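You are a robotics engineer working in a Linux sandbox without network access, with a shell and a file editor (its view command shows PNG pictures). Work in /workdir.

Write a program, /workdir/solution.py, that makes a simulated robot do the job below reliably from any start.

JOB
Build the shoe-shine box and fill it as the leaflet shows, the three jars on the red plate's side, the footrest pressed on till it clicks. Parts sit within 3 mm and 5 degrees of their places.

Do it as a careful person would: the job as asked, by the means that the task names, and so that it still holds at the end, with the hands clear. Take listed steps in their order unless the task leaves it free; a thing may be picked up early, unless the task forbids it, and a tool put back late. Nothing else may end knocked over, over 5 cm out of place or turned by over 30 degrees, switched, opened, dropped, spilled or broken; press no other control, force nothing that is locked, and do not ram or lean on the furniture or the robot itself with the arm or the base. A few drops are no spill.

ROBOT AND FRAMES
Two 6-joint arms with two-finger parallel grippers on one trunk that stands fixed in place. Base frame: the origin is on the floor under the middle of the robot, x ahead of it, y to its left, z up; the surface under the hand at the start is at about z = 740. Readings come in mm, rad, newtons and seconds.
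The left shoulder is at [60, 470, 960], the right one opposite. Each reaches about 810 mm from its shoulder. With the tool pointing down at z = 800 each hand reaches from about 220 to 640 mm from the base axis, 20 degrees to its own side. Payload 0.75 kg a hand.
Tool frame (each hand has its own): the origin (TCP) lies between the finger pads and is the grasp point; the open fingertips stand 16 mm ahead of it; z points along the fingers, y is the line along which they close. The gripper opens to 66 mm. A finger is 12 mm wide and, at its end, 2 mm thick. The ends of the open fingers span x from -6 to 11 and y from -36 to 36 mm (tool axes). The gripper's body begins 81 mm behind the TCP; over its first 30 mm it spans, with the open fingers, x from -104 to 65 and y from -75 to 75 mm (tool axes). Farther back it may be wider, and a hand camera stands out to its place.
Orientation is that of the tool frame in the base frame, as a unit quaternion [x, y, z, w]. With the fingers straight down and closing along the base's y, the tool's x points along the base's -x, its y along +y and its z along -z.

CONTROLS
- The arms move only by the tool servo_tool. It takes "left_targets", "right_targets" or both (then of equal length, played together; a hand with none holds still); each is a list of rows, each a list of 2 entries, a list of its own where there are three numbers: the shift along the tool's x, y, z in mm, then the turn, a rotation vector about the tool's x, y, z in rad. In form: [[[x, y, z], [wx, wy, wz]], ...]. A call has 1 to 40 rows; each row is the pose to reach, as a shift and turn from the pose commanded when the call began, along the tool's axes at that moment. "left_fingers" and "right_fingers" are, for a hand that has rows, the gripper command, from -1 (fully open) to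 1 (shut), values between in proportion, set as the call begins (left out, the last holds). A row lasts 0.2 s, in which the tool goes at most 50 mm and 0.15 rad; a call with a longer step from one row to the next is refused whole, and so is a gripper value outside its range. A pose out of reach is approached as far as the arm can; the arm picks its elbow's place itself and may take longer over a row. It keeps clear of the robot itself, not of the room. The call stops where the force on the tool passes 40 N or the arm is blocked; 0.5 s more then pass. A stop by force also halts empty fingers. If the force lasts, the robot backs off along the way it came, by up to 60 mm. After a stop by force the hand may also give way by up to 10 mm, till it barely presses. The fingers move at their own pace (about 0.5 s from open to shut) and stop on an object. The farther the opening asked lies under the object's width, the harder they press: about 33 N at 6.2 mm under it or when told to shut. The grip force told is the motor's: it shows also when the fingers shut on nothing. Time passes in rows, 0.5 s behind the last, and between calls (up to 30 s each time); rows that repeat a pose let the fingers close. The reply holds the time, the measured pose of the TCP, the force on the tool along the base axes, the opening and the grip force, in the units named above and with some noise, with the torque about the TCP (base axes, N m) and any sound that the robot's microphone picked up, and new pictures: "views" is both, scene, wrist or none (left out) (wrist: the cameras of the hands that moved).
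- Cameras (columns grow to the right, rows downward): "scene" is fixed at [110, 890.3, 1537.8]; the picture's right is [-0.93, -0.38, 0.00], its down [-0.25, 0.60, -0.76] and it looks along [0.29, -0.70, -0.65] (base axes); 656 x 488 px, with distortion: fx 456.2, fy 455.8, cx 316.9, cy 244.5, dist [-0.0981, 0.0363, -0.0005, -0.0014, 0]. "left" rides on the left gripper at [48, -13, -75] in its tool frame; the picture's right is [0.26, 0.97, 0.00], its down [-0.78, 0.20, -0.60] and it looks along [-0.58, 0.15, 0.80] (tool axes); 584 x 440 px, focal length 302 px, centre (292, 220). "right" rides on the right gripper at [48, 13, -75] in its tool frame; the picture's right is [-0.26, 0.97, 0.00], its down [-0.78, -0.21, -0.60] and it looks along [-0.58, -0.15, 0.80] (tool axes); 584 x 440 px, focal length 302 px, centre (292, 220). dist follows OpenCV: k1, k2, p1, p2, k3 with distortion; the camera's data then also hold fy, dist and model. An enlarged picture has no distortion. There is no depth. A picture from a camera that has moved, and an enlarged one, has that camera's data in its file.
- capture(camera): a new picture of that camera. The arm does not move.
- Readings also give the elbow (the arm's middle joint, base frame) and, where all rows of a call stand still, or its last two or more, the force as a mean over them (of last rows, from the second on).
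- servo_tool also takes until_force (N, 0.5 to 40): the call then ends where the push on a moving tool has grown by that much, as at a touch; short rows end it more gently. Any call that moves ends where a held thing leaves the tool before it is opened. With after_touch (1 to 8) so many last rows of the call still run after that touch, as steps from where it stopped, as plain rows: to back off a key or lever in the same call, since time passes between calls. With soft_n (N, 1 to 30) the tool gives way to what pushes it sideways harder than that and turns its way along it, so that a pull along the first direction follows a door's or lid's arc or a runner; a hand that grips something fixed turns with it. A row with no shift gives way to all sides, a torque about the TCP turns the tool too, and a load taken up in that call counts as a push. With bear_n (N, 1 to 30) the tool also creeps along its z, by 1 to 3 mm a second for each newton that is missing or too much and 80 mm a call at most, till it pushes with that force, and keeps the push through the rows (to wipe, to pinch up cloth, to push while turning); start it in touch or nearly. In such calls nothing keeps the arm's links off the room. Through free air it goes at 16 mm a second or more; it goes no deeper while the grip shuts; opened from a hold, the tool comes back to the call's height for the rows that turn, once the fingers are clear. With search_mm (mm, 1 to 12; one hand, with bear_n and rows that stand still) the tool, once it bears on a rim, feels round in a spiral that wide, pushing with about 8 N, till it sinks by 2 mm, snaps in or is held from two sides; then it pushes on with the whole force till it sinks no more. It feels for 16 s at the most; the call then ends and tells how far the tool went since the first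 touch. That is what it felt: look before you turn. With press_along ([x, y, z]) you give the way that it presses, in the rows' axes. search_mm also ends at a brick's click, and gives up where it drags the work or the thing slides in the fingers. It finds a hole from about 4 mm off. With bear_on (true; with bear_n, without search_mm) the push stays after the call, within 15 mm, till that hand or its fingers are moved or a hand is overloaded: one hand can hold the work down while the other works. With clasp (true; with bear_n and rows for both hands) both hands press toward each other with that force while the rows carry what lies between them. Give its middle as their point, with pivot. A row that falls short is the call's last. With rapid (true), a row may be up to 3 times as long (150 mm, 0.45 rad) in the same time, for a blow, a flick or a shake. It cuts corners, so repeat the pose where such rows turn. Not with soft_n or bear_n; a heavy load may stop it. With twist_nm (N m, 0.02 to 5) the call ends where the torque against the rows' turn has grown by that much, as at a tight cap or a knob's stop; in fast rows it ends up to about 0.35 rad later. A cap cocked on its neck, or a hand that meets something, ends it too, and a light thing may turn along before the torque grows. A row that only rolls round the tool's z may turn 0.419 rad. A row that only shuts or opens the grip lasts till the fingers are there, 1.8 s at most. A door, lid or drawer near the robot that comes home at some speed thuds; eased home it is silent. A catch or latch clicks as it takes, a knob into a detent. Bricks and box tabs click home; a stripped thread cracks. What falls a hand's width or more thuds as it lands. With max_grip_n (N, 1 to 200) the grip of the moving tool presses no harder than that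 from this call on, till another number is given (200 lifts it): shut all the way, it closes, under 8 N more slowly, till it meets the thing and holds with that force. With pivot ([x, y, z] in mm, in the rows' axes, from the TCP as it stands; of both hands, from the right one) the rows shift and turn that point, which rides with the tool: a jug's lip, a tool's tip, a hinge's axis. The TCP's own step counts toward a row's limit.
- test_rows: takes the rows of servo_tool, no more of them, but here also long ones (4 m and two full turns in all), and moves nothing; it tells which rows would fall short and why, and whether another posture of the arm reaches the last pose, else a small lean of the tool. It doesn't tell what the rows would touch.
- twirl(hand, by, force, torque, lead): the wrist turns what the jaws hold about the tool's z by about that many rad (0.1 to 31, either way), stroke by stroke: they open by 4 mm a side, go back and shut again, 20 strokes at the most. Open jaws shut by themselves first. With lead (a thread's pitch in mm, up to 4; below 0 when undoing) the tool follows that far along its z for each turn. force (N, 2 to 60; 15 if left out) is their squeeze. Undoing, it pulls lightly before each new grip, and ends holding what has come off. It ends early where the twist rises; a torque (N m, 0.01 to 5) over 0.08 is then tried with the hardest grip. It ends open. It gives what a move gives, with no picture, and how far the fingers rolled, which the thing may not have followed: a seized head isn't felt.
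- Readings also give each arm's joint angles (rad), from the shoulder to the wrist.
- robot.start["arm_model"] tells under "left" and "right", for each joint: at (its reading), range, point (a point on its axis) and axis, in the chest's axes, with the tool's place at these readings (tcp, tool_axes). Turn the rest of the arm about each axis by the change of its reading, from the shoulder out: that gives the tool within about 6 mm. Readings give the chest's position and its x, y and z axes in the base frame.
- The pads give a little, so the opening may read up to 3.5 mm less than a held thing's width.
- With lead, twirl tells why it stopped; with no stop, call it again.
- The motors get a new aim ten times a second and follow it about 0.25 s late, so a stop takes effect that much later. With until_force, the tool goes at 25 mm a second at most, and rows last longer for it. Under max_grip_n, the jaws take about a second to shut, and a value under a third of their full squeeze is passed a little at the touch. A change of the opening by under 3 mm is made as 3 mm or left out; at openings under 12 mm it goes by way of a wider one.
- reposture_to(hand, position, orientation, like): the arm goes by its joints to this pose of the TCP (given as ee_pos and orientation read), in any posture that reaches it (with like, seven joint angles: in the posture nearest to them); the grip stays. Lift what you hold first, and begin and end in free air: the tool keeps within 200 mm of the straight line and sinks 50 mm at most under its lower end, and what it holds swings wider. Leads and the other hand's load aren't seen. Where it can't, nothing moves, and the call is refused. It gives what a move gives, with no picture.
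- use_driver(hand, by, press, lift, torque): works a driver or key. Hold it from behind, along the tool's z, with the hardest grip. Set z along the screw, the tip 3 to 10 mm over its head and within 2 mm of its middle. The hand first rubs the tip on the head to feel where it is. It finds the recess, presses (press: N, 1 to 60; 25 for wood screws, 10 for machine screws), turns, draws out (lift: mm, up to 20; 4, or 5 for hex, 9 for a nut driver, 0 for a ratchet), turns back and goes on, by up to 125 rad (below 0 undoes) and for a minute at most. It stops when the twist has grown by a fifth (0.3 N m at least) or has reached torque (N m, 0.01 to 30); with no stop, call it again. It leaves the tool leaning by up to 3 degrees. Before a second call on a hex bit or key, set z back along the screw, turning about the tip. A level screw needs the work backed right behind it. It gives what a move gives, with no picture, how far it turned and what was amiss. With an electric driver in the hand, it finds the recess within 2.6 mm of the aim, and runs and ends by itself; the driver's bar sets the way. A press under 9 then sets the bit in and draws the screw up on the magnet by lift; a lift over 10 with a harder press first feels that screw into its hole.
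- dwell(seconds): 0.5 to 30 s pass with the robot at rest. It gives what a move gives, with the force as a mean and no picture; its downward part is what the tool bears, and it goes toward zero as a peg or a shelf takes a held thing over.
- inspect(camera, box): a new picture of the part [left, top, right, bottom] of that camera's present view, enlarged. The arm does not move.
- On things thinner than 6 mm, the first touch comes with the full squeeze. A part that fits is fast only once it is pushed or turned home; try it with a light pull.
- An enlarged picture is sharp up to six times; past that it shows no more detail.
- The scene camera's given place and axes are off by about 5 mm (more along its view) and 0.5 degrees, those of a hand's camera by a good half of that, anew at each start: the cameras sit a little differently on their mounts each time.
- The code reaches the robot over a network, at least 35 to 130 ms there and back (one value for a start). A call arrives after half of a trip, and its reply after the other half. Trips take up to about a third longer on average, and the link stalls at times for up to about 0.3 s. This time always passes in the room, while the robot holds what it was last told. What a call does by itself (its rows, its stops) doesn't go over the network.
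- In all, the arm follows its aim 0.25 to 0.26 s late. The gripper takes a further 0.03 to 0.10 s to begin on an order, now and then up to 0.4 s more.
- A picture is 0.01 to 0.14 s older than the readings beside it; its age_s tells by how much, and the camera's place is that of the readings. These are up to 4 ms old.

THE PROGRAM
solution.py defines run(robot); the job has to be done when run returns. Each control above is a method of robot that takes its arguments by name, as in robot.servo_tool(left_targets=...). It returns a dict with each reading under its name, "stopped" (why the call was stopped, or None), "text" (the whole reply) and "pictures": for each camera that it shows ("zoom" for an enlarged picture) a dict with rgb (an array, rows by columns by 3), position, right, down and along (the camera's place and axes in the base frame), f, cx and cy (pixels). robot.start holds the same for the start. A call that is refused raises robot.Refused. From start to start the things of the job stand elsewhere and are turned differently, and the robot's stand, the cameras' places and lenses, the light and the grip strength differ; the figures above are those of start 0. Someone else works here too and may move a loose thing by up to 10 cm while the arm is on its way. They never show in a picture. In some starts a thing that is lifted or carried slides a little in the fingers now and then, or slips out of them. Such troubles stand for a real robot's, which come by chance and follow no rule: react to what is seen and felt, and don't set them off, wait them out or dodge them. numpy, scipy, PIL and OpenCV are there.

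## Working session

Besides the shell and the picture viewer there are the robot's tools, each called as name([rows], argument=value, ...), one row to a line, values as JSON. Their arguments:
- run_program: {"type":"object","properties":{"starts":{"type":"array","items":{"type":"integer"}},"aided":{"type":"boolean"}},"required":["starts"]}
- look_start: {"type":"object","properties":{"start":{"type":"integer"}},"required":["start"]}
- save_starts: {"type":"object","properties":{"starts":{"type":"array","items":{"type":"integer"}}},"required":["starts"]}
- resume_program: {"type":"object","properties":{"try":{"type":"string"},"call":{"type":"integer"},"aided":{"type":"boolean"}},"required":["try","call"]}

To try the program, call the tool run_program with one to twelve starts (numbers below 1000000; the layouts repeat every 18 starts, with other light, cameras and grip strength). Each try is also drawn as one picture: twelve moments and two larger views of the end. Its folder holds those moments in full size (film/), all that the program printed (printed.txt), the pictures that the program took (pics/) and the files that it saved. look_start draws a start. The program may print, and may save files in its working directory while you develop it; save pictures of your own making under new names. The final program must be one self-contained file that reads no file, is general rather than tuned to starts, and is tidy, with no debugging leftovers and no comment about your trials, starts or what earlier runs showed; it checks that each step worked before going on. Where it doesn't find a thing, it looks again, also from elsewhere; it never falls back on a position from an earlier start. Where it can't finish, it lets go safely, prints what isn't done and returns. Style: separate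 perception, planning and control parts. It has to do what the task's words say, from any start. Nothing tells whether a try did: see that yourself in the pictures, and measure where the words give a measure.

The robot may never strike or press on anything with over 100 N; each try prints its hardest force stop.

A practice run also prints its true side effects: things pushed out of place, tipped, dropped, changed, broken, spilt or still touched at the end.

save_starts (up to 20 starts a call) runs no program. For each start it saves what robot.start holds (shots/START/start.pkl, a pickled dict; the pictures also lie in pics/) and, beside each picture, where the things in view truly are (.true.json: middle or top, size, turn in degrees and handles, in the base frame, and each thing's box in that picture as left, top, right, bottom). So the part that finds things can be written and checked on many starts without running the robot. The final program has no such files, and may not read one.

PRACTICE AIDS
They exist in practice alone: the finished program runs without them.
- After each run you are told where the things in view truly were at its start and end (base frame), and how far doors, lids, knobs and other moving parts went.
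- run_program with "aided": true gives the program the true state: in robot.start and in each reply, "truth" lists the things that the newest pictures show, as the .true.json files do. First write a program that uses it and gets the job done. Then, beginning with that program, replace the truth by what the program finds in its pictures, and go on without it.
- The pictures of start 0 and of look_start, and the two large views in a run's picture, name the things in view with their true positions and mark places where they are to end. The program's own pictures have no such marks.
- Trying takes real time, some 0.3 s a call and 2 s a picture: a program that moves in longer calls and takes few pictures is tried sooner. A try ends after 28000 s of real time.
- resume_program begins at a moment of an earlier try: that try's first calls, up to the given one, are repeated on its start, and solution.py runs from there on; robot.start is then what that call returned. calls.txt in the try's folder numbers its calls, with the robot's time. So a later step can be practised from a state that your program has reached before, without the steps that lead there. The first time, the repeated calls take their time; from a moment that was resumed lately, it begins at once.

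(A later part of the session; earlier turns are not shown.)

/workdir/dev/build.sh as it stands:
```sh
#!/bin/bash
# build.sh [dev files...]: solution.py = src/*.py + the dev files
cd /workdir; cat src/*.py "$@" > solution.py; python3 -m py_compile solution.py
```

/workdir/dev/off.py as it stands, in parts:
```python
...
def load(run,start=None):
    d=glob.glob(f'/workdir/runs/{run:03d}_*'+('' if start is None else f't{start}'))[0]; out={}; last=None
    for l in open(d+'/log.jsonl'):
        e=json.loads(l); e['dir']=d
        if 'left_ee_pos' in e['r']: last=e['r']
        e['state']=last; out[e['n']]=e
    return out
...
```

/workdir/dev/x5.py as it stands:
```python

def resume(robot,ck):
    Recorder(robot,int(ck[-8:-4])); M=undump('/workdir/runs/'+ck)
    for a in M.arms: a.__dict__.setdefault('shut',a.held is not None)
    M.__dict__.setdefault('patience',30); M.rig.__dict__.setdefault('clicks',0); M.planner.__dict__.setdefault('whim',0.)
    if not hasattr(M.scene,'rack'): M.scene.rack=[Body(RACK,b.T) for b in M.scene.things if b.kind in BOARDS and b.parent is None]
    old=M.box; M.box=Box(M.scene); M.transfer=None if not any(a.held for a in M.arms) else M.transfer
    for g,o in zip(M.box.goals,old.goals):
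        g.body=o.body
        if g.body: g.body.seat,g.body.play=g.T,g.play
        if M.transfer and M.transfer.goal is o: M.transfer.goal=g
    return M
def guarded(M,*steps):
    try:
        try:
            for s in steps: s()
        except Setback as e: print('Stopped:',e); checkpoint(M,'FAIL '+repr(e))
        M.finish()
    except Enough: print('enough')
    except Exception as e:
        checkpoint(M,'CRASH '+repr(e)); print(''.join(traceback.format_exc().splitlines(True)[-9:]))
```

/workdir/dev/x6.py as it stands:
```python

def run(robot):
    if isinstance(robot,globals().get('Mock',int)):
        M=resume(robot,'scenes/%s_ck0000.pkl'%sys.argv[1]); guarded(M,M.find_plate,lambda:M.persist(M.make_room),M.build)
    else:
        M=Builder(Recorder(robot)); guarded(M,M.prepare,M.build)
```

```bash
cd /workdir; dev/build.sh dev/rec.py dev/x5.py dev/x6.py; cat dev/rec.py | head -70; cat dev/sum.py
```

```text
# ---- dev only: records calls and pictures, checkpoints
import json, time, pickle, os, sys, traceback
np.set_printoptions(suppress=True, linewidth=200, precision=2)
REC = None
class Recorder:
    def __init__(s, robot, first=0):
        global REC; REC = s
        s.r = robot; s.n = first; s.f = open('log.jsonl', 'w'); s.start = robot.start; s.Refused = robot.Refused; s.t = robot.start.get('t', 0)
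        s.rec('start', {}, robot.start)
    def rec(s, name, kw, r):
        d = {k: v for k, v in r.items() if k not in ('pictures', 'arm_model')}; s.t = r.get('t', s.t)
        if name != 'start':
          for c, p in r.get('pictures', {}).items():
            cv2.imwrite(f'p{s.n:04d}_{c}.png', p['rgb'][:, :, ::-1], [cv2.IMWRITE_PNG_COMPRESSION, 1])
        d['pics'] = {c: {k: v for k, v in p.items() if k != 'rgb'} for c, p in r.get('pictures', {}).items()}
        s.f.write(json.dumps(dict(n=s.n, wall=time.time(), cpu=time.process_time(), call=name, kw=kw, r=d), default=lambda o: o.tolist()) + '\n'); s.f.flush()
        if r.get('stopped') or any('out of reach' in k or 'sound' in k or 'heard' in k for k in r):
            say('  !', name, r.get('stopped'), {k: str(v)[:90] for k, v in r.items() if 'out of reach' in k or 'sound' in k or 'heard' in k})
    def __getattr__(s, name):
        if name.startswith('__'): raise AttributeError(name)
        def f(**kw):
            try: r = getattr(s.r, name)(**kw)
            except s.Refused as e: say('  ! refused', name, str(e)[:200]); raise
            s.n += 1; s.rec(name, kw, r); return r
        return f
def say(*a):
    with open('say.txt', 'a') as f: print('[%d]' % REC.n, *a, file=f)
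def _named():
    d = {id(v): k for k, v in globals().items() if isinstance(v, (type, Kind, Shape))}
    for k, v in list(globals().items()):
        if isinstance(v, Kind): d[id(v.shape)] = k + '.shape'
    for g in (-1, 1): d[id(FINGER[g])] = 'FINGER[%d]' % g; d[id(FINGER[g].shape)] = 'FINGER[%d].shape' % g
    d[id(REC)] = 'REC'
    return d
def dump(obj, name):
    d = _named()
    class P(pickle.Pickler):
        def persistent_id(s, o): return d.get(id(o))
    with open(name, 'wb') as f: P(f).dump(obj)
def undump(name):
    class U(pickle.Unpickler):
        def persistent_load(s, k): return eval(k, globals())
    return U(open(name, 'rb')).load()
def checkpoint(obj, what=''):
    dump(obj, 'ck%04d.pkl' % REC.n); say('CHECKPOINT', what, 't=%.0f' % REC.t)
LAST = int(os.environ.get('LAST', 99))
class Enough(BaseException): pass
def progress(M):
    g = M.transfer.goal if M.transfer else None
    checkpoint(M, (g.kind.name + str((untwist(inverse(g.T) @ g.body.T) / spread(1, 1, 1, 1, 1, 1)).round(1)) if g and g.body else '?') + ' cpu %.0f' % time.process_time())
    if sum(g.body is not None for g in M.box.goals) >= LAST: raise Enough
_see = Scene.see
def _logged_see(self, body, picture, slack=None, starts=(), least=0.0):
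    if not isinstance(picture.camera.parent, type(None)):
        with open('cases.pkl', 'ab') as f: pickle.dump(dict(n=REC.n, kind=body.kind.name, me=self.things.index(body) if body in self.things else -1, cam=picture.camera.world(), grey=picture.grey, doubt=self.belief.doubt(body, picture.camera), slack=slack, held=body.parent is not None and body.parent is not self.floor, things=[(b.kind.name, b.world(), b.parent is self.floor) for b in self.things], screens=[(_named()[id(b.kind)], b.world()) for b in picture.screens]), f)
    T0 = body.world().copy(); sd = np.sqrt(np.diag(self.belief.doubt(body, picture.camera))); got = []
    _M = Match.__init__
    def spy(m, *a, **k): _M(m, *a, **k); got.append(m)
    Match.__init__ = spy
    try: m = _see(self, body, picture, slack, starts, least)
    finally: Match.__init__ = _M
    g = m or max(got, key=lambda g: g.support); d = untwist(inverse(T0) @ g.T)
    if hasattr(g,"fits") and g.count:
        with open('see.txt', 'a') as f: print('[%d]' % REC.n, body.kind.name, 'NO' if not m else 'OK' if m is got[0] else 'MOVED', '/'.join('%.2f' % x.support for x in got[:2] + [g][:len(got) > 2]), 'n %d s %.1f' % (g.count, g.strain), d[:3].round(1), (d[3:] / RAD).round(1), 'sd', sd[:3].round(1), (sd[3:] / RAD).round(1), file=f)
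        with open('edges.pkl', 'ab') as f: pickle.dump((REC.n, body.kind.name, m is not None, np.vstack([np.c_[e.pixels, e.along] for e in g.edges]).astype(np.float32), g.fits.astype(np.float32)), f)
    return m
Scene.see = _logged_see
# one line per say.txt
import sys,re
for f in sys.argv[1:]:
    out=[]; seen={}; cpu=''
    for l in open(f):
        w=l.split()
        if len(w)<2: continue
        if w[1]=='pick': out.append(' '+''.join(x[0] for x in w[2:w.index('left' if 'left' in w else 'right')])+':'+('L' if 'left' in w else 'R'))
        elif w[1] in('stage','hand'): out.append('+'+w[1][0].upper())
        elif w[1] in('floor','missing') and w[-1] not in('{}',) and '[0. 0.]' not in l: out.append(' '+' '.join(w[2:]))
        elif w[1] in('SETBACK','!','NOTE') or 'FAIL' in l:
            t=' '.join(x for x in w[1:] if x not in('SETBACK','servo_tool','None','the','CHECKPOINT'))[:70]; seen[t]=seen.get(t,0)+1
            if seen[t]<3: out.append(' <'+w[0][1:-1]+' '+t+'>')
        elif 'cpu' in w: cpu=w[w.index('cpu')+1]+'s '+w[0]; out.append('.')
    print(f.split('/')[-2],''.join(out),cpu)
```

run_program(starts=[30,39])

```text
start 30: the program ran to its end; ended at 3532 s after 1957 calls; force stops 0; side effects: none; picture: runs/029_start30/film.png
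truly, at the start (base frame, mm): box floor middle [484.0, 142.0, 750.0], turned 81.0 degrees; long green panel middle [438.0, 560.0, 769.0], turned 5.0 degrees; short green panel middle [445.0, 480.0, 769.0], turned 5.0 degrees; slotted divider middle [452.0, 401.0, 769.0], turned 5.0 degrees; brown rail middle [278.0, 281.0, 746.0], turned 2.0 degrees; long green panel middle [442.0, 520.0, 769.0], turned 5.0 degrees; short green panel middle [449.0, 440.0, 769.0], turned 5.0 degrees; slotted divider middle [456.0, 361.0, 769.0], turned 5.0 degrees; brown rail middle [272.0, 48.0, 746.0], turned -1.0 degrees; handle board middle [434.0, 600.0, 813.0], turned 5.0 degrees; corner post middle [488.0, -88.0, 754.0], turned 64.0 degrees; corner post middle [682.0, -104.0, 775.0], turned -47.0 degrees; corner post middle [534.0, -68.0, 775.0], turned 144.0 degrees; corner post middle [531.0, -331.0, 775.0], turned 99.0 degrees; black cream jar middle [413.0, -357.0, 771.0], turned 54.0 degrees; brown cream jar middle [597.0, -217.0, 771.0], turned 178.0 degrees
truly, at the end (base frame, mm): box floor middle [452.0, 160.0, 750.0], turned 81.0 degrees; long green panel middle [374.0, 173.0, 783.0], turned -99.0 degrees; short green panel middle [432.0, 37.0, 783.0], turned -9.0 degrees; slotted divider middle [458.0, 201.0, 783.0], turned -9.0 degrees; brown rail middle [489.0, 318.0, 790.0], turned -132.0 degrees; long green panel middle [529.0, 149.0, 783.0], turned 81.0 degrees; short green panel middle [472.0, 284.0, 783.0], turned 171.0 degrees; slotted divider middle [446.0, 122.0, 783.0], turned 171.0 degrees; brown rail middle [432.0, 37.0, 812.0], turned 81.0 degrees; handle board middle [451.0, 161.0, 827.0], turned 81.0 degrees; corner post middle [548.0,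 272.0, 783.0], turned 171.0 degrees; corner post middle [394.0, 296.0, 783.0], turned -99.0 degrees; corner post middle [355.0, 49.0, 783.0], turned -9.0 degrees; brown cream jar middle [488.0, 152.0, 791.0], turned 124.0 degrees; white cream jar middle [502.0, 233.0, 791.0], turned 163.0 degrees; blue cleaner bottle middle [400.0, 86.0, 811.0], turned 116.0 degrees
Stopped: there is no way to take the corner post
Not done: corner post, rail, brown jar, can.

start 39: the program ran to its end; ended at 2616 s after 1450 calls; force stops 0; side effects: none; picture: runs/029_start39/film.png
truly, at the start (base frame, mm): box floor middle [459.0, 93.0, 750.0], turned -93.0 degrees; long green panel middle [534.0, 482.0, 769.0], turned -5.0 degrees; short green panel middle [526.0, 403.0, 769.0], turned -5.0 degrees; slotted divider middle [519.0, 323.0, 769.0], turned -5.0 degrees; brown rail middle [291.0, 248.0, 746.0], turned 7.0 degrees; long green panel middle [530.0, 443.0, 769.0], turned -5.0 degrees; short green panel middle [523.0, 363.0, 769.0], turned -5.0 degrees; slotted divider middle [516.0, 283.0, 769.0], turned -5.0 degrees; brown rail middle [279.0, -32.0, 746.0], turned -3.0 degrees; handle board middle [537.0, 522.0, 813.0], turned -5.0 degrees; corner post middle [528.0, -214.0, 775.0], turned 62.0 degrees; corner post middle [732.0, -292.0, 775.0], turned -57.0 degrees; corner post middle [396.0, -400.0, 775.0], turned -3.0 degrees; corner post middle [664.0, -217.0, 775.0], turned -39.0 degrees; black cream jar middle [482.0, -393.0, 771.0], turned 9.0 degrees; brown cream jar middle [530.0, -135.0, 771.0], turned 136.0 degrees
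truly, at the end (base frame, mm): box floor middle [459.0, 94.0, 750.0], turned -93.0 degrees; long green panel middle [538.0, 89.0, 783.0], turned 87.0 degrees; short green panel middle [467.0, 218.0, 783.0], turned 177.0 degrees; slotted divider middle [462.0, 133.0, 783.0], turned 177.0 degrees; brown rail middle [453.0, -32.0, 812.0], turned -93.0 degrees; long green panel middle [381.0, 98.0, 783.0], turned -93.0 degrees; short green panel middle [453.0, -31.0, 783.0], turned -3.0 degrees; slotted divider middle [457.0, 53.0, 783.0], turned -3.0 degrees; brown rail middle [467.0, 218.0, 812.0], turned 87.0 degrees; handle board middle [460.0, 93.0, 828.0], turned -93.0 degrees; corner post middle [530.0, -36.0, 783.0], turned 87.0 degrees; corner post middle [545.0, 214.0, 783.0], turned 177.0 degrees; corner post middle [389.0, 223.0, 783.0], turned -93.0 degrees; black cream jar middle [426.0, 175.0, 791.0], turned 127.0 degrees; brown cream jar middle [421.0, 96.0, 791.0], turned -168.0 degrees; white cream jar middle [416.0, 17.0, 791.0], turned -132.0 degrees
Stopped: the can does not sit right
Not done: can, footrest.
```

```bash
cd /workdir; python3 dev/sum.py runs/029_start30/say.txt runs/029_start39/say.txt; grep -n "final\|searched\|left \(True\|False\)" runs/029_start39/say.txt | cut -c1-260 | tail -42
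```

```text
029_start30  move [-34.64 20. ] 0 cp:R. cp:L <159 ! stopped in row 8 (left hand): held thing left tool; commanded pose i> <160 corner post is not where it was> cp:L <193 corner post is not where it was> cp:R+S cp:L. cp:R+S cp:L. cp:R+S cp:L. lp:L. lp:L+S lp:L. sp:L. sp:L. d:L. d:L. hb:L. r:L. r:L. bj:R+S bj:L. bj:R <945 black jar does not sit right> bj:L. wj:R+S wj:L <1056 white jar does not sit right> wj:L. b:R. b:R <1161 bottle does not sit right> b:L. c:R+S c:L <1257 can does not sit right> c:L <1288 can does not sit right> c:L c:L c:L c:L c:L c:L c:L. f:R <1666 ! {'heard': 'snap'}>. c:L <1705 left arm finds no way> c:L <1747 left arm finds no way> <1854 there is no way to take corner post> <1854 there is no way to take corner post> <1956 FAIL Setback('there is no way to take corner post') t=3516> 495s [1671]
029_start39  cp:R. cp:R. cp:R+S cp:L. cp:R+S cp:L. lp:L. lp:L+S lp:L. sp:L. sp:L. d:L. d:L. hb:L. r:L. r:L. bj:R. bj:R+S bj:L <753 black jar does not sit right> bj:L. wj:R. b:R+S b:L <884 brush does not sit right> b:L. b:R+S b:L. c:R <1003 can does not sit right> c:L <1037 can does not sit right> c:L c:L <1101 ! stopped in row 8 (left hand): held thing left tool; commanded pose i> <1102 can is not where it was> c:L c:L c:L c:L c:L c:L <1448 FAIL Setback('the can does not sit right') t=2607> 269s [972]
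1:[25] calibrate left True 0 0.80
13:[88] left True 0.8 mm 0.2 deg
22:[123] left True 0.4 mm 0.2 deg
34:[188] left True 2.1 mm 0.4 deg
46:[259] left True 2.1 mm 0.3 deg
62:[302] left True 0.4 mm 0.2 deg
81:[372] left True 1.8 mm 0.4 deg
97:[417] left True 0.8 mm 0.6 deg
113:[461] left True 0.8 mm 1.2 deg
131:[504] left True 1.5 mm 0.4 deg
149:[550] left True 1.7 mm 1.0 deg
165:[592] left True 0.6 mm 0.1 deg
174:[628] left True 0.1 mm 0.3 deg
183:[660] left True 1.4 mm 0.4 deg
188:[692] left True 0.4 mm 0.9 deg
196:[753] left True 2.7 mm 0.3 deg
201:[783] left True 0.6 mm 0.8 deg
208:[824] left True 0.7 mm 0.4 deg
216:[884] left True 4.1 mm 0.4 deg
221:[910] left True 2.1 mm 0.9 deg
229:[972] left True 1.2 mm 2.9 deg
234:[1003] left True 5.5 mm 0.6 deg
239:[1037] left True 3.5 mm 0.6 deg
244:[1071] left True 3.0 mm 0.7 deg
246:[1091] searched {} [('white jar', array([413.8 ,  16.13, 760.54,  -0.  ,  -0.  ,  -1.63]))]
250:[1167] searched {} [('can', array([491.16,  10.7 , 756.47,   0.  ,  -0.  ,   0.  ]))]
254:[1201] left True 2.9 mm 0.6 deg
259:[1234] left True 3.1 mm 1.0 deg
261:[1299] searched {} [('can', array([492.32,  10.75, 756.32,   0.  ,   0.  ,  -1.63]))]
265:[1331] left True 3.2 mm 0.5 deg
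270:[1362] left True 4.8 mm 1.4 deg
275:[1394] left True 4.6 mm 1.7 deg
277:[1415] searched {} [('can', array([490.04,   9.83, 756.52,   0.02,   0.01,  -1.63]))]
281:[1448] left True 4.7 mm 1.8 deg
```

View /workdir/runs/029_start39/film.png

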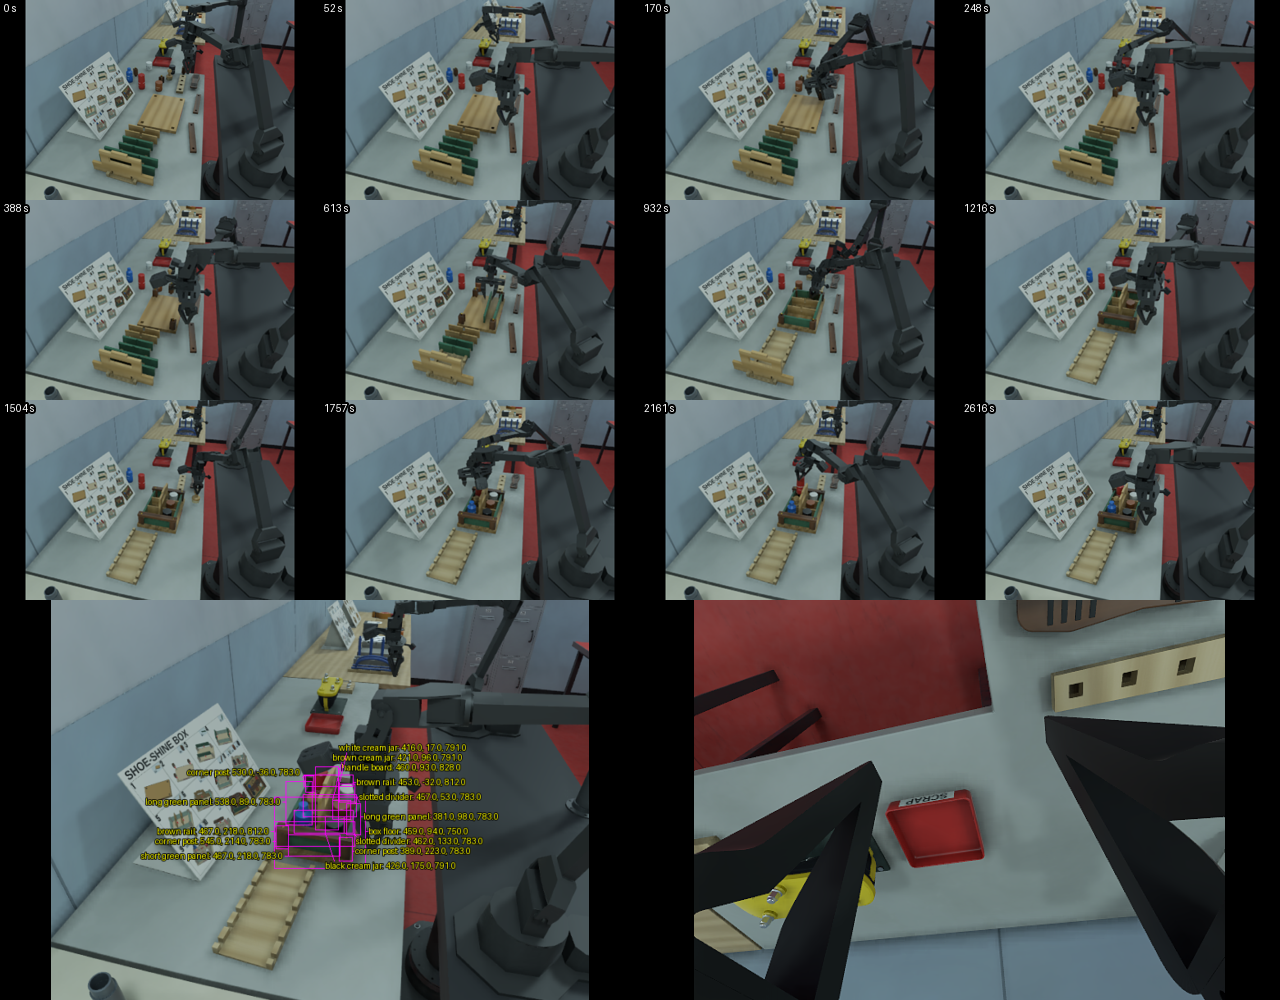

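```bash
cd /workdir; sed -n 184,290p runs/029_start39/say.txt | grep -v CHECKP | cut -c1-170; cat src/c_parts.py | sed -n 1,173p
```

```text
[660] pick brown jar right [-9.7   2.6  63.68  2.87 -0.38  0.98]
[673] place
[688] set down [-0.55  0.31  0.31] low 0.2 tilt 0.5
[692] left True 0.4 mm 0.9 deg
[692] pick black jar right [ 0.    0.   45.    0.    3.14  0.  ]
[705] stage
[720] set down [-0.29  0.1   0.01] low -0.0 tilt 0.2
[723] pick black jar left [ 4.36  0.   67.54 -0.   -3.01 -0.  ]
[734] place
[747] set down [ 0.94 -1.22  0.16] low -0.3 tilt 1.3
[753] left True 2.7 mm 0.3 deg
[753] SETBACK the black jar does not sit right
[753] pick black jar left [-0.67 -0.39 68.25 -0.75  2.79  0.1 ]
[765] place
[779] set down [ 0.7  -0.66 -0.13] low -0.3 tilt 0.6
[783] left True 0.6 mm 0.8 deg
[783] pick white jar right [-0.77  0.   68.25  0.    2.88  0.  ]
[795] place
[810] set down [ 0.8  -1.5   0.16] low 0.0 tilt 0.5
[815] set down [ 1.67  1.66 -0.08] low -0.1 tilt 0.1
[820] set down [-0.12  0.53 -0.2 ] low -0.2 tilt 0.1
[824] left True 0.7 mm 0.4 deg
[824] pick brush right [ 1.24  0.   73.    0.    3.14  0.  ]
[836] stage
[847] set down [ 0.73 -0.02  1.38] low 1.3 tilt 0.2
[850] pick brush left [ 1.24  0.   73.    0.    3.14  0.  ]
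[866] place
[878] set down [ 0.32 -0.47  1.35] low 1.3 tilt 0.3
[884] left True 4.1 mm 0.4 deg
[884] SETBACK the brush does not sit right
[884] pick brush left [ 0.   -1.24 73.    2.22  2.22  0.  ]
[895] place
[906] set down [ 0.32 -1.12  0.65] low 0.6 tilt 0.4
[910] left True 2.1 mm 0.9 deg
[910] pick bottle right [ 0.    0.   93.   -2.79 -0.37 -1.16]
[925] stage
[939] set down [ 1.4   1.83 -0.27] low -0.4 tilt 0.3
[942] pick bottle left [ -1.9  -1.9 109.    2.9   1.2   0. ]
[956] place
[968] set down [0.77 0.11 0.83] low 0.8 tilt 0.2
[972] left True 1.2 mm 2.9 deg
[972] pick can right [ 0.    0.   85.   -0.68  2.54  0.18]
[983] place
[997] set down [ 0.38  0.83 -5.06] low -5.2 tilt 7.3
[1003] left True 5.5 mm 0.6 deg
[1003] SETBACK the can does not sit right
[1003] pick can left [ -1.25  -2.16 105.04  -1.39   2.41   0.28]
[1017] place
[1031] set down [-0.31  0.36 -2.74] low -2.8 tilt 0.3
[1037] left True 3.5 mm 0.6 deg
[1037] SETBACK the can does not sit right
[1037] pick can left [ -1.54  -5.75 103.86  -2.35  -1.81  -0.31]
[1050] place
[1065] set down [ 0.42 -0.22 -2.72] low -2.8 tilt 0.5
[1071] left True 3.0 mm 0.7 deg
[1071] SETBACK the can does not sit right
[1091] searched {} [('white jar', array([413.8 ,  16.13, 760.54,  -0.  ,  -0.  ,  -1.63]))]
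[1091] pick can left [ -1.25  -2.16 105.04  -1.39   2.41   0.28]
[1101]   ! servo_tool stopped in row 8 (left hand): the held thing left the tool; the commanded pose is now the measured one {}
[1102] SETBACK the can is not where it was
[1167] searched {} [('can', array([491.16,  10.7 , 756.47,   0.  ,  -0.  ,   0.  ]))]
[1167] pick can left [ -2.16   1.25 105.04   0.71   2.66  -0.14]
[1181] place
[1195] set down [ 0.8  -0.74 -2.73] low -2.9 tilt 0.8
[1201] left True 2.9 mm 0.6 deg
[1201] SETBACK the can does not sit right
[1201] pick can left [ -1.54  -5.75 103.86  -2.35  -1.81  -0.31]
[1213] place
[1228] set down [ 0.87 -0.06 -0.95] low -1.3 tilt 1.3
[1234] left True 3.1 mm 1.0 deg
[1234] SETBACK the can does not sit right
[1299] searched {} [('can', array([492.32,  10.75, 756.32,   0.  ,   0.  ,  -1.63]))]
[1299] pick can left [ -2.09  -3.62 104.6   -1.33   2.31   0.36]
[1311] place
[1325] set down [ 1.07 -1.16 -3.43] low -3.5 tilt 0.3
[1331] left True 3.2 mm 0.5 deg
[1331] SETBACK the can does not sit right
[1331] pick can left [ -1.54  -5.75 103.86  -2.35  -1.81  -0.31]
[1344] place
[1356] set down [ 0.41 -0.48 -2.77] low -2.8 tilt 0.4
[1362] left True 4.8 mm 1.4 deg
[1362] SETBACK the can does not sit right
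[1362] pick can left [ -1.25  -2.16 105.04  -1.39   2.41   0.28]
[1374] place
[1388] set down [ 0.51 -1.07 -3.06] low -3.0 tilt 0.1
[1394] left True 4.6 mm 1.7 deg
[1394] SETBACK the can does not sit right
[1415] searched {} [('can', array([490.04,   9.83, 756.52,   0.02,   0.01,  -1.63]))]
[1415] pick can left [ -1.25  -2.16 105.04  -1.39   2.41   0.28]
[1428] place
[1442] set down [ 1.52 -0.61 -3.4 ] low -3.5 tilt 0.4
[1448] left True 4.7 mm 1.8 deg
[1448] SETBACK the can does not sit right


# ======================================================================================
# The kit
# ======================================================================================

TABLE_Z = 740.0
RACK_PITCH, RACK_BASE = 40.0, 6.0
WALL = 46.0
POST_X, POST_Y, DIVIDER_X = 125.0, 78.0, 40.0
ITEM_X, ITEM_Y = 80.0, 39.0
QUARTERS = np.arange(4) * np.pi / 2
HALVES = np.arange(2) * np.pi


def square(x, y, half, z0, z1):
    return x - half, x + half, y - half, y + half, z0, z1


def floor_shape():
    holes = [square(x, y, 7.4, -12, 0) for x in (-POST_X, POST_X) for y in (-POST_Y, POST_Y)]
    return Shape().carved([(-145, 145, -98, 98, -17, 0)], holes).done()


def post_shape():
    shape = Shape().carved([square(0, 0, 14, 0, 46), square(0, 0, 6.9, -12, 0)],
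                           [(8, 14, -5.6, 5.6, 0, 46), (-5.6, 5.6, 8, 14, 0, 46)])
    return shape.lathe([(46, 4.5), (56.5, 4.5), (58, 3)]).done()


def panel_shape(half, grooves, width):
    return Shape().carved([(-half, half, -5, 5, 0, WALL)],
                          [(x - width / 2, x + width / 2, 1, 5, 0, WALL) for x in grooves]).done()


def divider_shape():
    return Shape().carved([(-76.5, 76.5, -3, 3, 0, WALL)], [(-5.6, 5.6, -3, 3, 22, WALL)]).done()


def handle_shape():
    slots = [(x - 3.6, x + 3.6, -5, 5, 0, 23.2) for x in (-DIVIDER_X, DIVIDER_X)]
    return Shape().carved([(-123.5, 123.5, -5, 5, 0, WALL), (-80, 80, -5, 5, 0, 125), (-30, 30, -5, 5, 0, 135)],
                          slots + [(-42, 42, -5, 5, 74, 102)]).done()


def rail_shape():
    shape = Shape().carved([(-95, 95, -14, 14, 0, 12)])
    return shape.ring(12, -5.2, -POST_Y).ring(12, -5.2, POST_Y).done()


def round_shape(*profile):
    return Shape().lathe(profile).done()


def footrest_shape():
    half = np.array([(-100, 12), (-96, 19.5), (-88, 22.5), (-60, 22), (-18.5, 19.3), (20, 24.5), (50, 28),
                     (74, 25.5), (92, 19), (101, 11), (104.5, 3)])
    rim = np.r_[half * (1, -1), half[::-1]]
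    shape = Shape().outline(rim, 21)
    for part in (rim[rim[:, 0] <= -18.5], rim[rim[:, 0] >= -18.5]):
        shape.solid([(x, y, z) for x, y in part for z in (11, 21)])
    for x in (-80, -66, -52, 30, 44, 58, 72):
        shape.outline(vec((-3, -19), (-3, 19), (3, 19), (3, -19)) + (x, 0), 21.7)
    return shape.carved([(-60, 60, -18, 18, 0, 11)], [(-30.6, 30.6, -5.6, 5.6, 0, 10)]).done()


def holder_shape():
    holes = [square(x, 0, 8, 3, 16) for x in (-90, -30, 30, 90)]
    return Shape().carved([(-108.3, 108.3, -22, 22, 0, 16)], holes).done()


def leaflet_shape():
    sheet = np.array([(0, -215, 2), (0, 215, 2), (147, 215, 257), (147, -215, 257)])
    shape = Shape().solid(np.r_[sheet, sheet + (4, 0, -2)])
    for a, b in zip(sheet, np.roll(sheet, 1, axis=0)):
        shape.line(a, b, (a + b) / 2 - sheet.mean(0))
    return shape.done()


class Kind:
    """What the things of one name have in common.

    `same` lists the turns about z that leave such a thing as it is (None: it is round), and `alike`
    those that change only a detail. `band` is the range of heights over which it has its colour.
    `falls` are the rolls, in degrees, at which it can come to lie. `chance` is the share of its
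    edges that may seem to fit a picture where it is not.
    """

    def __init__(self, name, shape, colour, same=(0.0,), alike=(0.0,), band=(-99, 999), falls=(90,), chance=0.35):
        self.name, self.shape, self.colour, self.band, self.falls = name, shape, colour, band, falls
        self.round = same is None
        self.same = np.arange(24) * np.pi / 12 if self.round else np.array(same)
        self.alike = np.array(alike)
        self.roughness, self.chance = (0.3, 0.19) if self.round else (0.12, chance)

    def details(self):
        """The edge points by which the look-alike turns differ."""
        points, tree = self.shape.points, KDTree(self.shape.points)
        return KDTree(points[tree.query(points @ rot_z(self.alike).swapaxes(1, 2))[0].max(0) > 1.5])


JAR_SHAPE = round_shape((0, 21), (1.5, 22.5), (46.8, 22.5), (46.8, 23.5), (60.3, 23.5), (62, 22))
BOTTLE_SHAPE = round_shape((0, 20), (2, 21.8), (73.2, 21.8), (84, 11.8), (102.5, 11.8), (103.7, 10.6))
BRUSH_SHAPE = round_shape((0, 19.5), (19, 19.5), (19, 22.6), (28.2, 22.6), (30, 20.8), (30, 8.9), (55, 8.9),
                          (60.8, 14.8), (73, 14.8), (80.8, 8.1))
CAN_SHAPE = round_shape((0, 18.9), (4, 21.8), (70, 21.8), (74, 21), (102, 21), (103.8, 19.1))
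FLOOR = Kind("box floor", floor_shape(), "tan", alike=HALVES, chance=0.28)
POST = Kind("corner post", post_shape(), "walnut", alike=QUARTERS, band=(-99, 46.5), chance=0.3)
LONG_PANEL = Kind("long panel", panel_shape(116.5, (-DIVIDER_X, DIVIDER_X), 7.2), "green", alike=HALVES)
SHORT_PANEL = Kind("short panel", panel_shape(69.5, (0,), 11.2), "green", alike=HALVES)
DIVIDER = Kind("divider", divider_shape(), "tan", same=HALVES, falls=(90, 180))
HANDLE = Kind("handle board", handle_shape(), "tan", same=HALVES)
RAIL = Kind("rail", rail_shape(), "walnut", same=HALVES)
BLACK_JAR = Kind("black jar", JAR_SHAPE, "black", None, band=(7, 999), falls=(89, 180))
BROWN_JAR = Kind("brown jar", JAR_SHAPE, "brown", None, band=(7, 999), falls=(89, 180))
WHITE_JAR = Kind("white jar", JAR_SHAPE, "white", None, band=(7, 999), falls=(89, 180))
BOTTLE = Kind("bottle", BOTTLE_SHAPE, "blue", None, band=(9, 999))
BRUSH = Kind("brush", BRUSH_SHAPE, "tan", None, falls=(85, 100))
CAN = Kind("can", CAN_SHAPE, "red", None, band=(9, 999))
FOOTREST = Kind("footrest", footrest_shape(), "walnut", alike=HALVES, band=(11.5, 21.3), falls=(50, 90, 180))
HOLDER = Kind("post holder", holder_shape(), "tan", same=HALVES, falls=())
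LEAFLET = Kind("leaflet", leaflet_shape(), "white")
RACK = Kind("rack", Shape().block((-75, 75, -26, 26, -RACK_BASE, 20)).done(), "tan")
BOARDS = (LONG_PANEL, SHORT_PANEL, DIVIDER, HANDLE)
REVERSIBLE = (LONG_PANEL, SHORT_PANEL, RAIL)
KIT = {LONG_PANEL: 2, SHORT_PANEL: 2, HANDLE: 1, DIVIDER: 2, LEAFLET: 1, HOLDER: 1, FOOTREST: 1, RAIL: 2,
       BOTTLE: 1, CAN: 1, BRUSH: 1, BROWN_JAR: 1, BLACK_JAR: 1, POST: 4, WHITE_JAR: 1}
NEEDED = {kind: number for kind, number in KIT.items() if kind not in (LEAFLET, HOLDER)}
FINGER = {sign: Kind("finger", shape, "black") for sign, shape in FINGER_SHAPES.items()}
PALM = Kind("palm", PALM_SHAPE, "black")
LOWER_LINK = Kind("forearm", FOREARM_SHAPE, "black")
UPPER_LINK = Kind("upper arm", UPPER_ARM_SHAPE, "black")


class Body(Frame):
    """A thing of some kind at some pose. One that is built in has a `seat` in its parent's frame,
    and the covariance `play` round it. `misses` counts the latest pictures that failed to show it."""

    seat = play = None
    turn_evidence, misses = 0.0, 0

    def __init__(self, kind, T=None, parent=None):
        super().__init__(T, parent)
        self.kind, self.shape = kind, kind.shape

    def home(self):
        """The pose round which it is to be looked for."""
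        return self.world() if self.seat is None else self.parent.world() @ self.seat

    def slack(self):
        """The covariance of a move from there that it may have made since it was last seen."""
        if self.seat is not None:
            return self.play
        if self.kind is FLOOR:
            return leeway(5, 5, 0.1, 0.05, 0.05, 2)
        if self.parent is None:
            return level_doubt(self.T, 6, 0.5, 0.5, 6)
        if isinstance(self.parent, Body):
            return wobble(self, 4)
        return swivel(self, 3) + leeway(4, 0.7, 4, 1.5, 0, 1.5, at=inverse(self.T))


def wobble(body, size):
    """The covariance of a move that takes a body's corners about `size` mm from their places."""
    x, y, z = np.maximum(-body.shape.low, body.shape.high)
    angles = size / np.maximum(np.hypot((y, x, x), (z, z, y)), 40) / RAD
    return leeway(0.7 * size, 0.7 * size, 0.5 * size, *angles)


def swivel(held, times=1.0):
    """The covariance of the move that a light knock gives a thing between the fingertips."""
    return times ** 2 * leeway(0.3, 0.06, 0.3, 0.13, 2.5, 0.13, at=inverse(held.T) @ shift(2.5, 0, 11))
```

```bash
cd /workdir; python3 - <<'E'
import json,glob
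seen={}
for f in sorted(glob.glob('shots/*/pics/*.true.json')+glob.glob('start0/pics/*.true.json')):
    d=json.load(open(f))
    L=d if isinstance(d,list) else d.get('things',d)
    for t in L:
        n=t.get('name'); seen.setdefault(n,t)
for n,t in seen.items(): print(n,{k:v for k,v in t.items() if k not in('name','box')})
E
grep -n " can " runs/029_start39/see.txt | sed -n '1,46p' | cut -c1-150; cat dev/show.py | head -30
```

```text
box floor {'centre': [455.0, 80.0, 750.0], 'size': [290.0, 197.0, 20.0], 'yaw': -90.0, 'tilt': 0, 'foot_top_z': [740.0, 760.0]}
long green panel {'centre': [453.0, 513.0, 769.0], 'size': [233.0, 10.0, 46.0], 'yaw': -1.0, 'tilt': 0, 'foot_top_z': [746.0, 792.0]}
short green panel {'centre': [452.0, 433.0, 769.0], 'size': [139.0, 10.0, 46.0], 'yaw': -1.0, 'tilt': 0, 'foot_top_z': [746.0, 792.0]}
slotted divider {'centre': [451.0, 353.0, 769.0], 'size': [153.0, 6.0, 46.0], 'yaw': -1.0, 'tilt': 0, 'foot_top_z': [746.0, 792.0]}
brown rail {'centre': [289.0, 216.0, 746.0], 'size': [28.0, 190.0, 12.0], 'yaw': 172.0, 'tilt': 0, 'foot_top_z': [740.0, 752.0]}
handle board {'centre': [453.0, 553.0, 813.0], 'size': [247.0, 10.0, 135.0], 'yaw': -1.0, 'tilt': 0, 'foot_top_z': [746.0, 881.0]}
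corner post {'centre': [591.0, 57.0, 775.0], 'size': [28.0, 28.0, 70.0], 'yaw': 10.0, 'tilt': 0, 'foot_top_z': [740.0, 810.0]}
black cream jar {'centre': [704.0, -304.0, 771.0], 'size': [47.0, 47.0, 62.0], 'yaw': 19.0, 'tilt': 0, 'foot_top_z': [740.0, 802.0]}
brown cream jar {'centre': [667.0, -149.0, 771.0], 'size': [47.0, 47.0, 62.0], 'yaw': 7.0, 'tilt': 0, 'foot_top_z': [740.0, 802.0]}
white cream jar {'centre': [663.0, -415.0, 771.0], 'size': [47.0, 47.0, 62.0], 'yaw': 174.0, 'tilt': 0, 'foot_top_z': [740.0, 802.0]}
95:[48] can OK 0.76 n 51 s 1.5 [ 0.4  0.2 -1.2] [ 0. -0. -0.] sd [6.5 6.5 0.8] [0.1 0.1 6.1]
96:[48] can OK 0.76 n 52 s 0.9 [0.1 0.4 0.1] [0.  0.  0.1] sd [0.6 0.5 0.7] [0.1 0.1 6.1]
97:[48] can OK 0.77 n 41 s 1.5 [-0.1  0.5 -0.1] [ 0.  -0.   0.1] sd [0.4 0.4 0.5] [0.1 0.1 6.1]
98:[48] can OK 0.71 n 48 s 1.0 [-0.2 -0.3  0.2] [-0.  -0.  -0.1] sd [0.3 0.3 0.5] [0.1 0.1 6.1]
783:[975] can OK 0.75 n 62 s 0.6 [-0.1  0.3 -0. ] [ 0. -0.  0.] sd [0.6 0.6 0.7] [0.1 0.1 6.1]
784:[977] can OK 0.74 n 74 s 0.9 [ 0.3 -0.1  0.2] [ 0. -0.  0.] sd [0.4 0.4 0.4] [0.1 0.1 6.1]
785:[979] can OK 0.61/0.58 n 85 s 1.8 [0.4 0.4 0.6] [ 0.1 -0.1  0.1] sd [0.4 0.4 0.4] [0.1 0.1 6.1]
786:[983] can OK 0.60/0.59/0.60 n 81 s 0.7 [-0.9 -0.1  0.2] [-0.2  0.3  0.1] sd [2.3 3.1 0.7] [1.8 1.5 6.5]
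788:[985] can MOVED 0.39/0.53/0.53 n 83 s 1.4 [-0.6 -1.1 -5.4] [-1.2  1.  -0. ] sd [0.5 0.2 0.2] [0.1 0.3 6.4]
790:[988] can OK 0.73/0.75 n 98 s 3.7 [ 0.8 -0.2 -0.1] [ 0.1 -0.8 -0. ] sd [0.5 0.2 0.3] [0.1 0.3 6.6]
792:[990] can OK 0.58/0.64 n 81 s 3.3 [ 0.4 -0.1  0. ] [ 0.1 -0.2 -0. ] sd [0.2 0.1 0.2] [0.1 0.1 6.6]
794:[992] can OK 0.65 n 100 s 1.1 [ 0.5 -0.1 -0.3] [ 0.  -0.2  0. ] sd [3.  1.8 0.5] [1.3 2.2 6.6]
796:[997] can OK 0.57/0.56 n 90 s 1.2 [ 1.5  0.6 -0.3] [ 0.6 -1.  -0. ] sd [3.  1.8 0.5] [1.3 2.2 6.6]
798:[1001] can OK 0.56/0.41 n 100 s 3.0 [-0.6  0.5 -2.1] [-0.3 -0.8  0. ] sd [1.  1.  0.8] [1.1 1.1 6.8]
800:[1003] can OK 0.54/0.56 n 29 s 1.1 [ 0.1 -0.  -0.6] [0.  0.1 0. ] sd [0.2 0.2 0.6] [0.1 0.1 6.8]
801:[1006] can OK 0.81 n 30 s 0.7 [ 0.3 -0.3 -0.1] [-0.  0. -0.] sd [0.7 0.6 0.6] [0.1 0.1 6.8]
802:[1008] can OK 0.74 n 37 s 0.4 [ 0.   0.1 -0. ] [ 0.  0. -0.] sd [0.4 0.4 0.4] [0.1 0.1 6.8]
803:[1012] can OK 0.69 n 26 s 0.8 [ 0.1  0.2 -0.1] [ 0.  0. -0.] sd [0.4 0.4 0.4] [0.1 0.1 6.8]
805:[1017] can OK 0.59/0.61/0.59 n 65 s 1.6 [ 2.7  0.  -0.3] [ 0.5 -1.7 -0.3] sd [2.8 3.4 0.7] [1.7 1.5 7.2]
807:[1019] can OK 0.58/0.57/0.58 n 79 s 0.7 [ 0.2  0.5 -0. ] [ 0.3 -0.1 -0. ] sd [0.4 0.9 0.3] [0.6 0.3 7.2]
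809:[1022] can MOVED 0.21/0.61 n 90 s 1.3 [-4.3 -2.3  1.5] [-1.5  2.   0. ] sd [0.2 0.5 0.3] [0.3 0.1 7.2]
811:[1024] can OK 0.58/0.59 n 69 s 2.0 [ 0.9 -0.2  0.2] [-0.1 -0.2 -0. ] sd [0.6 0.3 0.5] [0.2 0.4 7.4]
813:[1026] can OK 0.66 n 68 s 1.1 [ 0.2  0.4 -0.2] [ 0.  -0.1  0. ] sd [2.1 3.6 0.6] [2.2 1.3 7.4]
815:[1031] can OK 0.68 n 60 s 0.7 [ 0.  -0.2 -0. ] [ 0. -0. -0.] sd [2.1 3.6 0.6] [2.2 1.2 7.4]
817:[1035] can OK 0.79 n 76 s 1.0 [-0.8 -0.2  0.1] [ 0.2  0.6 -0. ] sd [1.  1.  0.9] [1.1 1.1 7.6]
819:[1037] can OK 0.46/0.50 n 52 s 0.5 [-0.1  0.1 -0.4] [-0. -0.  0.] sd [0.2 0.1 0.7] [0.1 0.1 7.6]
820:[1040] can OK 0.98 n 25 s 1.6 [1.  0.  0.4] [ 0.  -0.1 -0. ] sd [0.7 0.6 0.6] [0.1 0.1 7.6]
821:[1042] can OK 0.95 n 30 s 0.9 [-0.2  0.2 -0.1] [0. 0. 0.] sd [0.3 0.3 0.5] [0.1 0.1 7.6]
822:[1047] can OK 0.69 n 46 s 3.4 [ 0.6 -0.2 -0.8] [-0.1 -0.1 -0. ] sd [0.3 0.3 0.5] [0.1 0.1 7.6]
824:[1050] can OK 0.79 n 46 s 2.2 [-0.7 -0.2 -0.7] [ 0.7 -0.3  0.6] sd [2.8 3.2 0.8] [1.6 1.5 8. ]
826:[1052] can OK 0.77 n 46 s 1.4 [ 0.2 -0.  -0.1] [-0.  -0.1  0.1] sd [0.6 0.3 0.5] [0.2 0.3 7.9]
828:[1054] can MOVED 0.44/0.62 n 91 s 1.3 [-2.4  0.5  1. ] [0.4 0.8 0.4] sd [0.4 0.2 0.5] [0.1 0.2 7.9]
830:[1056] can OK 0.55/0.61 n 86 s 1.7 [0.6 0.1 0.4] [-0.1 -0.2 -0.1] sd [0.6 0.2 0.3] [0.1 0.5 8.1]
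832:[1058] can OK 0.57/0.66 n 44 s 1.1 [ 0.2  0.2 -0.2] [-0.1 -0.1  0. ] sd [1.2 3.9 0.5] [2.4 0.7 8.1]
834:[1065] can OK 0.50/0.55 n 41 s 0.5 [-0.1 -0.8  0. ] [-0.6  0.1  0. ] sd [1.3 3.9 0.4] [2.4 0.8 8.1]
836:[1069] can OK 0.45/0.48 n 51 s 0.5 [-0.3  0.3 -0.2] [ 0. -0.  0.] sd [1.1 1.1 0.7] [1.2 1.2 8.2]
838:[1071] can OK 0.52/0.54 n 68 s 1.7 [-0.1 -0.4 -0.2] [-0.1  0.7 -0. ] sd [0.9 0.5 0.3] [0.3 0.6 8.2]
880:[1091] can OK 0.97 n 31 s 1.6 [0.  0.  0.2] [ 0.   0.1 -0. ] sd [0.4 0.2 0.2] [0.1 0.3 8.2]
881:[1091] can OK 0.85 n 28 s 1.0 [ 0.2  0.  -0. ] [ 0.  -0.1 -0. ] sd [0.4 0.2 0.2] [0.1 0.2 8.2]
882:[1091] can OK 0.72 n 37 s 1.4 [ 0.5 -0.1  0.1] [-0.1 -0.3  0. ] sd [0.3 0.2 0.2] [0.1 0.2 8.2]
900:[1094] can OK 0.79 n 31 s 1.4 [-0.5 -0.5 -0.8] [-0.1  0.1  0. ] sd [0.7 0.6 0.6] [0.1 0.2 8.3]
901:[1096] can OK 0.75 n 33 s 0.5 [ 0.2  0.  -0. ] [ 0. -0. -0.] sd [0.4 0.4 0.4] [0.1 0.2 8.3]
902:[1099] can OK 0.73 n 22 s 0.5 [-0.   0.1 -0.1] [ 0. -0.  0.] sd [0.4 0.4 0.3] [0.1 0.2 8.3]
1042:[1167] can OK 0.90 n 36 s 0.2 [ 0.  -0.   0.5] [0.1 0.  0. ] sd [4.1 4.1 3. ] [4. 4. 5.]
1043:[1167] can OK 0.65 n 52 s 0.4 [-0.   0.1 -0. ] [ 0.1 -0.  -0. ] sd [0.4 0.3 1.5] [0.3 0.3 5. ]
1044:[1167] can OK 0.91 n 34 s 0.9 [ 0.  -0.1 -0.3] [-0.1  0.   0. ] sd [0.2 0.2 0.5] [0.2 0.2 5. ]
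# show.py scale cols RUN:START:n[r][@x,y,w]...   (pictures with the fitted edges) -> dev/v/a.png ; later args may give n only
import sys,glob,pickle,cv2,numpy as np
k,cols=float(sys.argv[1]),int(sys.argv[2]); ims=[]
for a in sys.argv[3:]:
    if ':' in a:
        run,start,a=a.split(':'); d=glob.glob(f'/workdir/runs/{int(run):03d}_*t{start}')+glob.glob(f'/workdir/runs/{int(run):03d}_*t{start}_*'); d=d[0]; E=[]
        try:
            f=open(d+'/edges.pkl','rb')
            while 1: E.append(pickle.load(f))
        except (EOFError,FileNotFoundError): pass
    a,_,only=a.partition('='); a,_,box=a.partition('@'); n=int(a.rstrip('r'))
    while not glob.glob(f'{d}/p{n:04d}_*.png'): n-=1
    f=glob.glob(f'{d}/p{n:04d}_*.png')[0]; im=cv2.imread(f); o=np.zeros(2); mine=[e for e in E if e[0]==n and only in e[1]]
    if only and mine and not box:
        p=mine[-1][3][:,:2]; c=(p.min(0)+p.max(0))/2; box='%d,%d,%d'%(*c,max(np.ptp(p,axis=0)*[1.3,1.75])+20)
    if box:
        x,y,w=map(int,box.split(',')); h=w*440//584; o=np.array([x-w//2,y-h//2]); im=cv2.warpAffine(im,np.float32([[1,0,-o[0]],[0,1,-o[1]]]),(w,h))
    s=k*584/im.shape[1]; im=(255*(cv2.resize(im,None,fx=s,fy=s,interpolation=cv2.INTER_AREA if s<1 else cv2.INTER_CUBIC)/255.)**.65).astype(np.uint8)
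    for m,name,ok,e,fit in mine if not a.endswith('r') else []:
        for (u,v,tx,ty),w in zip(e,fit):
            p,q=[tuple((((np.array([u,v])-o+g*1.5/s*np.array([tx,ty])+.5)*s-.5)*16).round().astype(int)) for g in(-1,1)]
            cv2.line(im,p,q,((0,255,255) if ok else (255,255,0)) if w>.3 else (255,0,255),1,cv2.LINE_8,4)
    cv2.putText(im,d.split('start')[-1]+' '+f.split('/')[-1][1:-4],(3,14),0,.5,(255,255,255)); ims.append(im)
h=max(i.shape[0] for i in ims); w=max(i.shape[1] for i in ims); W=np.zeros((h*((len(ims)+cols-1)//cols),w*cols,3),np.uint8)
for j,i in enumerate(ims): W[h*(j//cols):h*(j//cols)+i.shape[0],w*(j%cols):w*(j%cols)+i.shape[1]]=i
cv2.imwrite('/workdir/dev/v/a.png',W)
```

```bash
cd /workdir; python3 dev/show.py 0.75 3 29:39:977=can 990=can 1001=can 1003=can 1024=can 1035=can 1037=can 1069=can 1071=can
```

```text
(no output)
```

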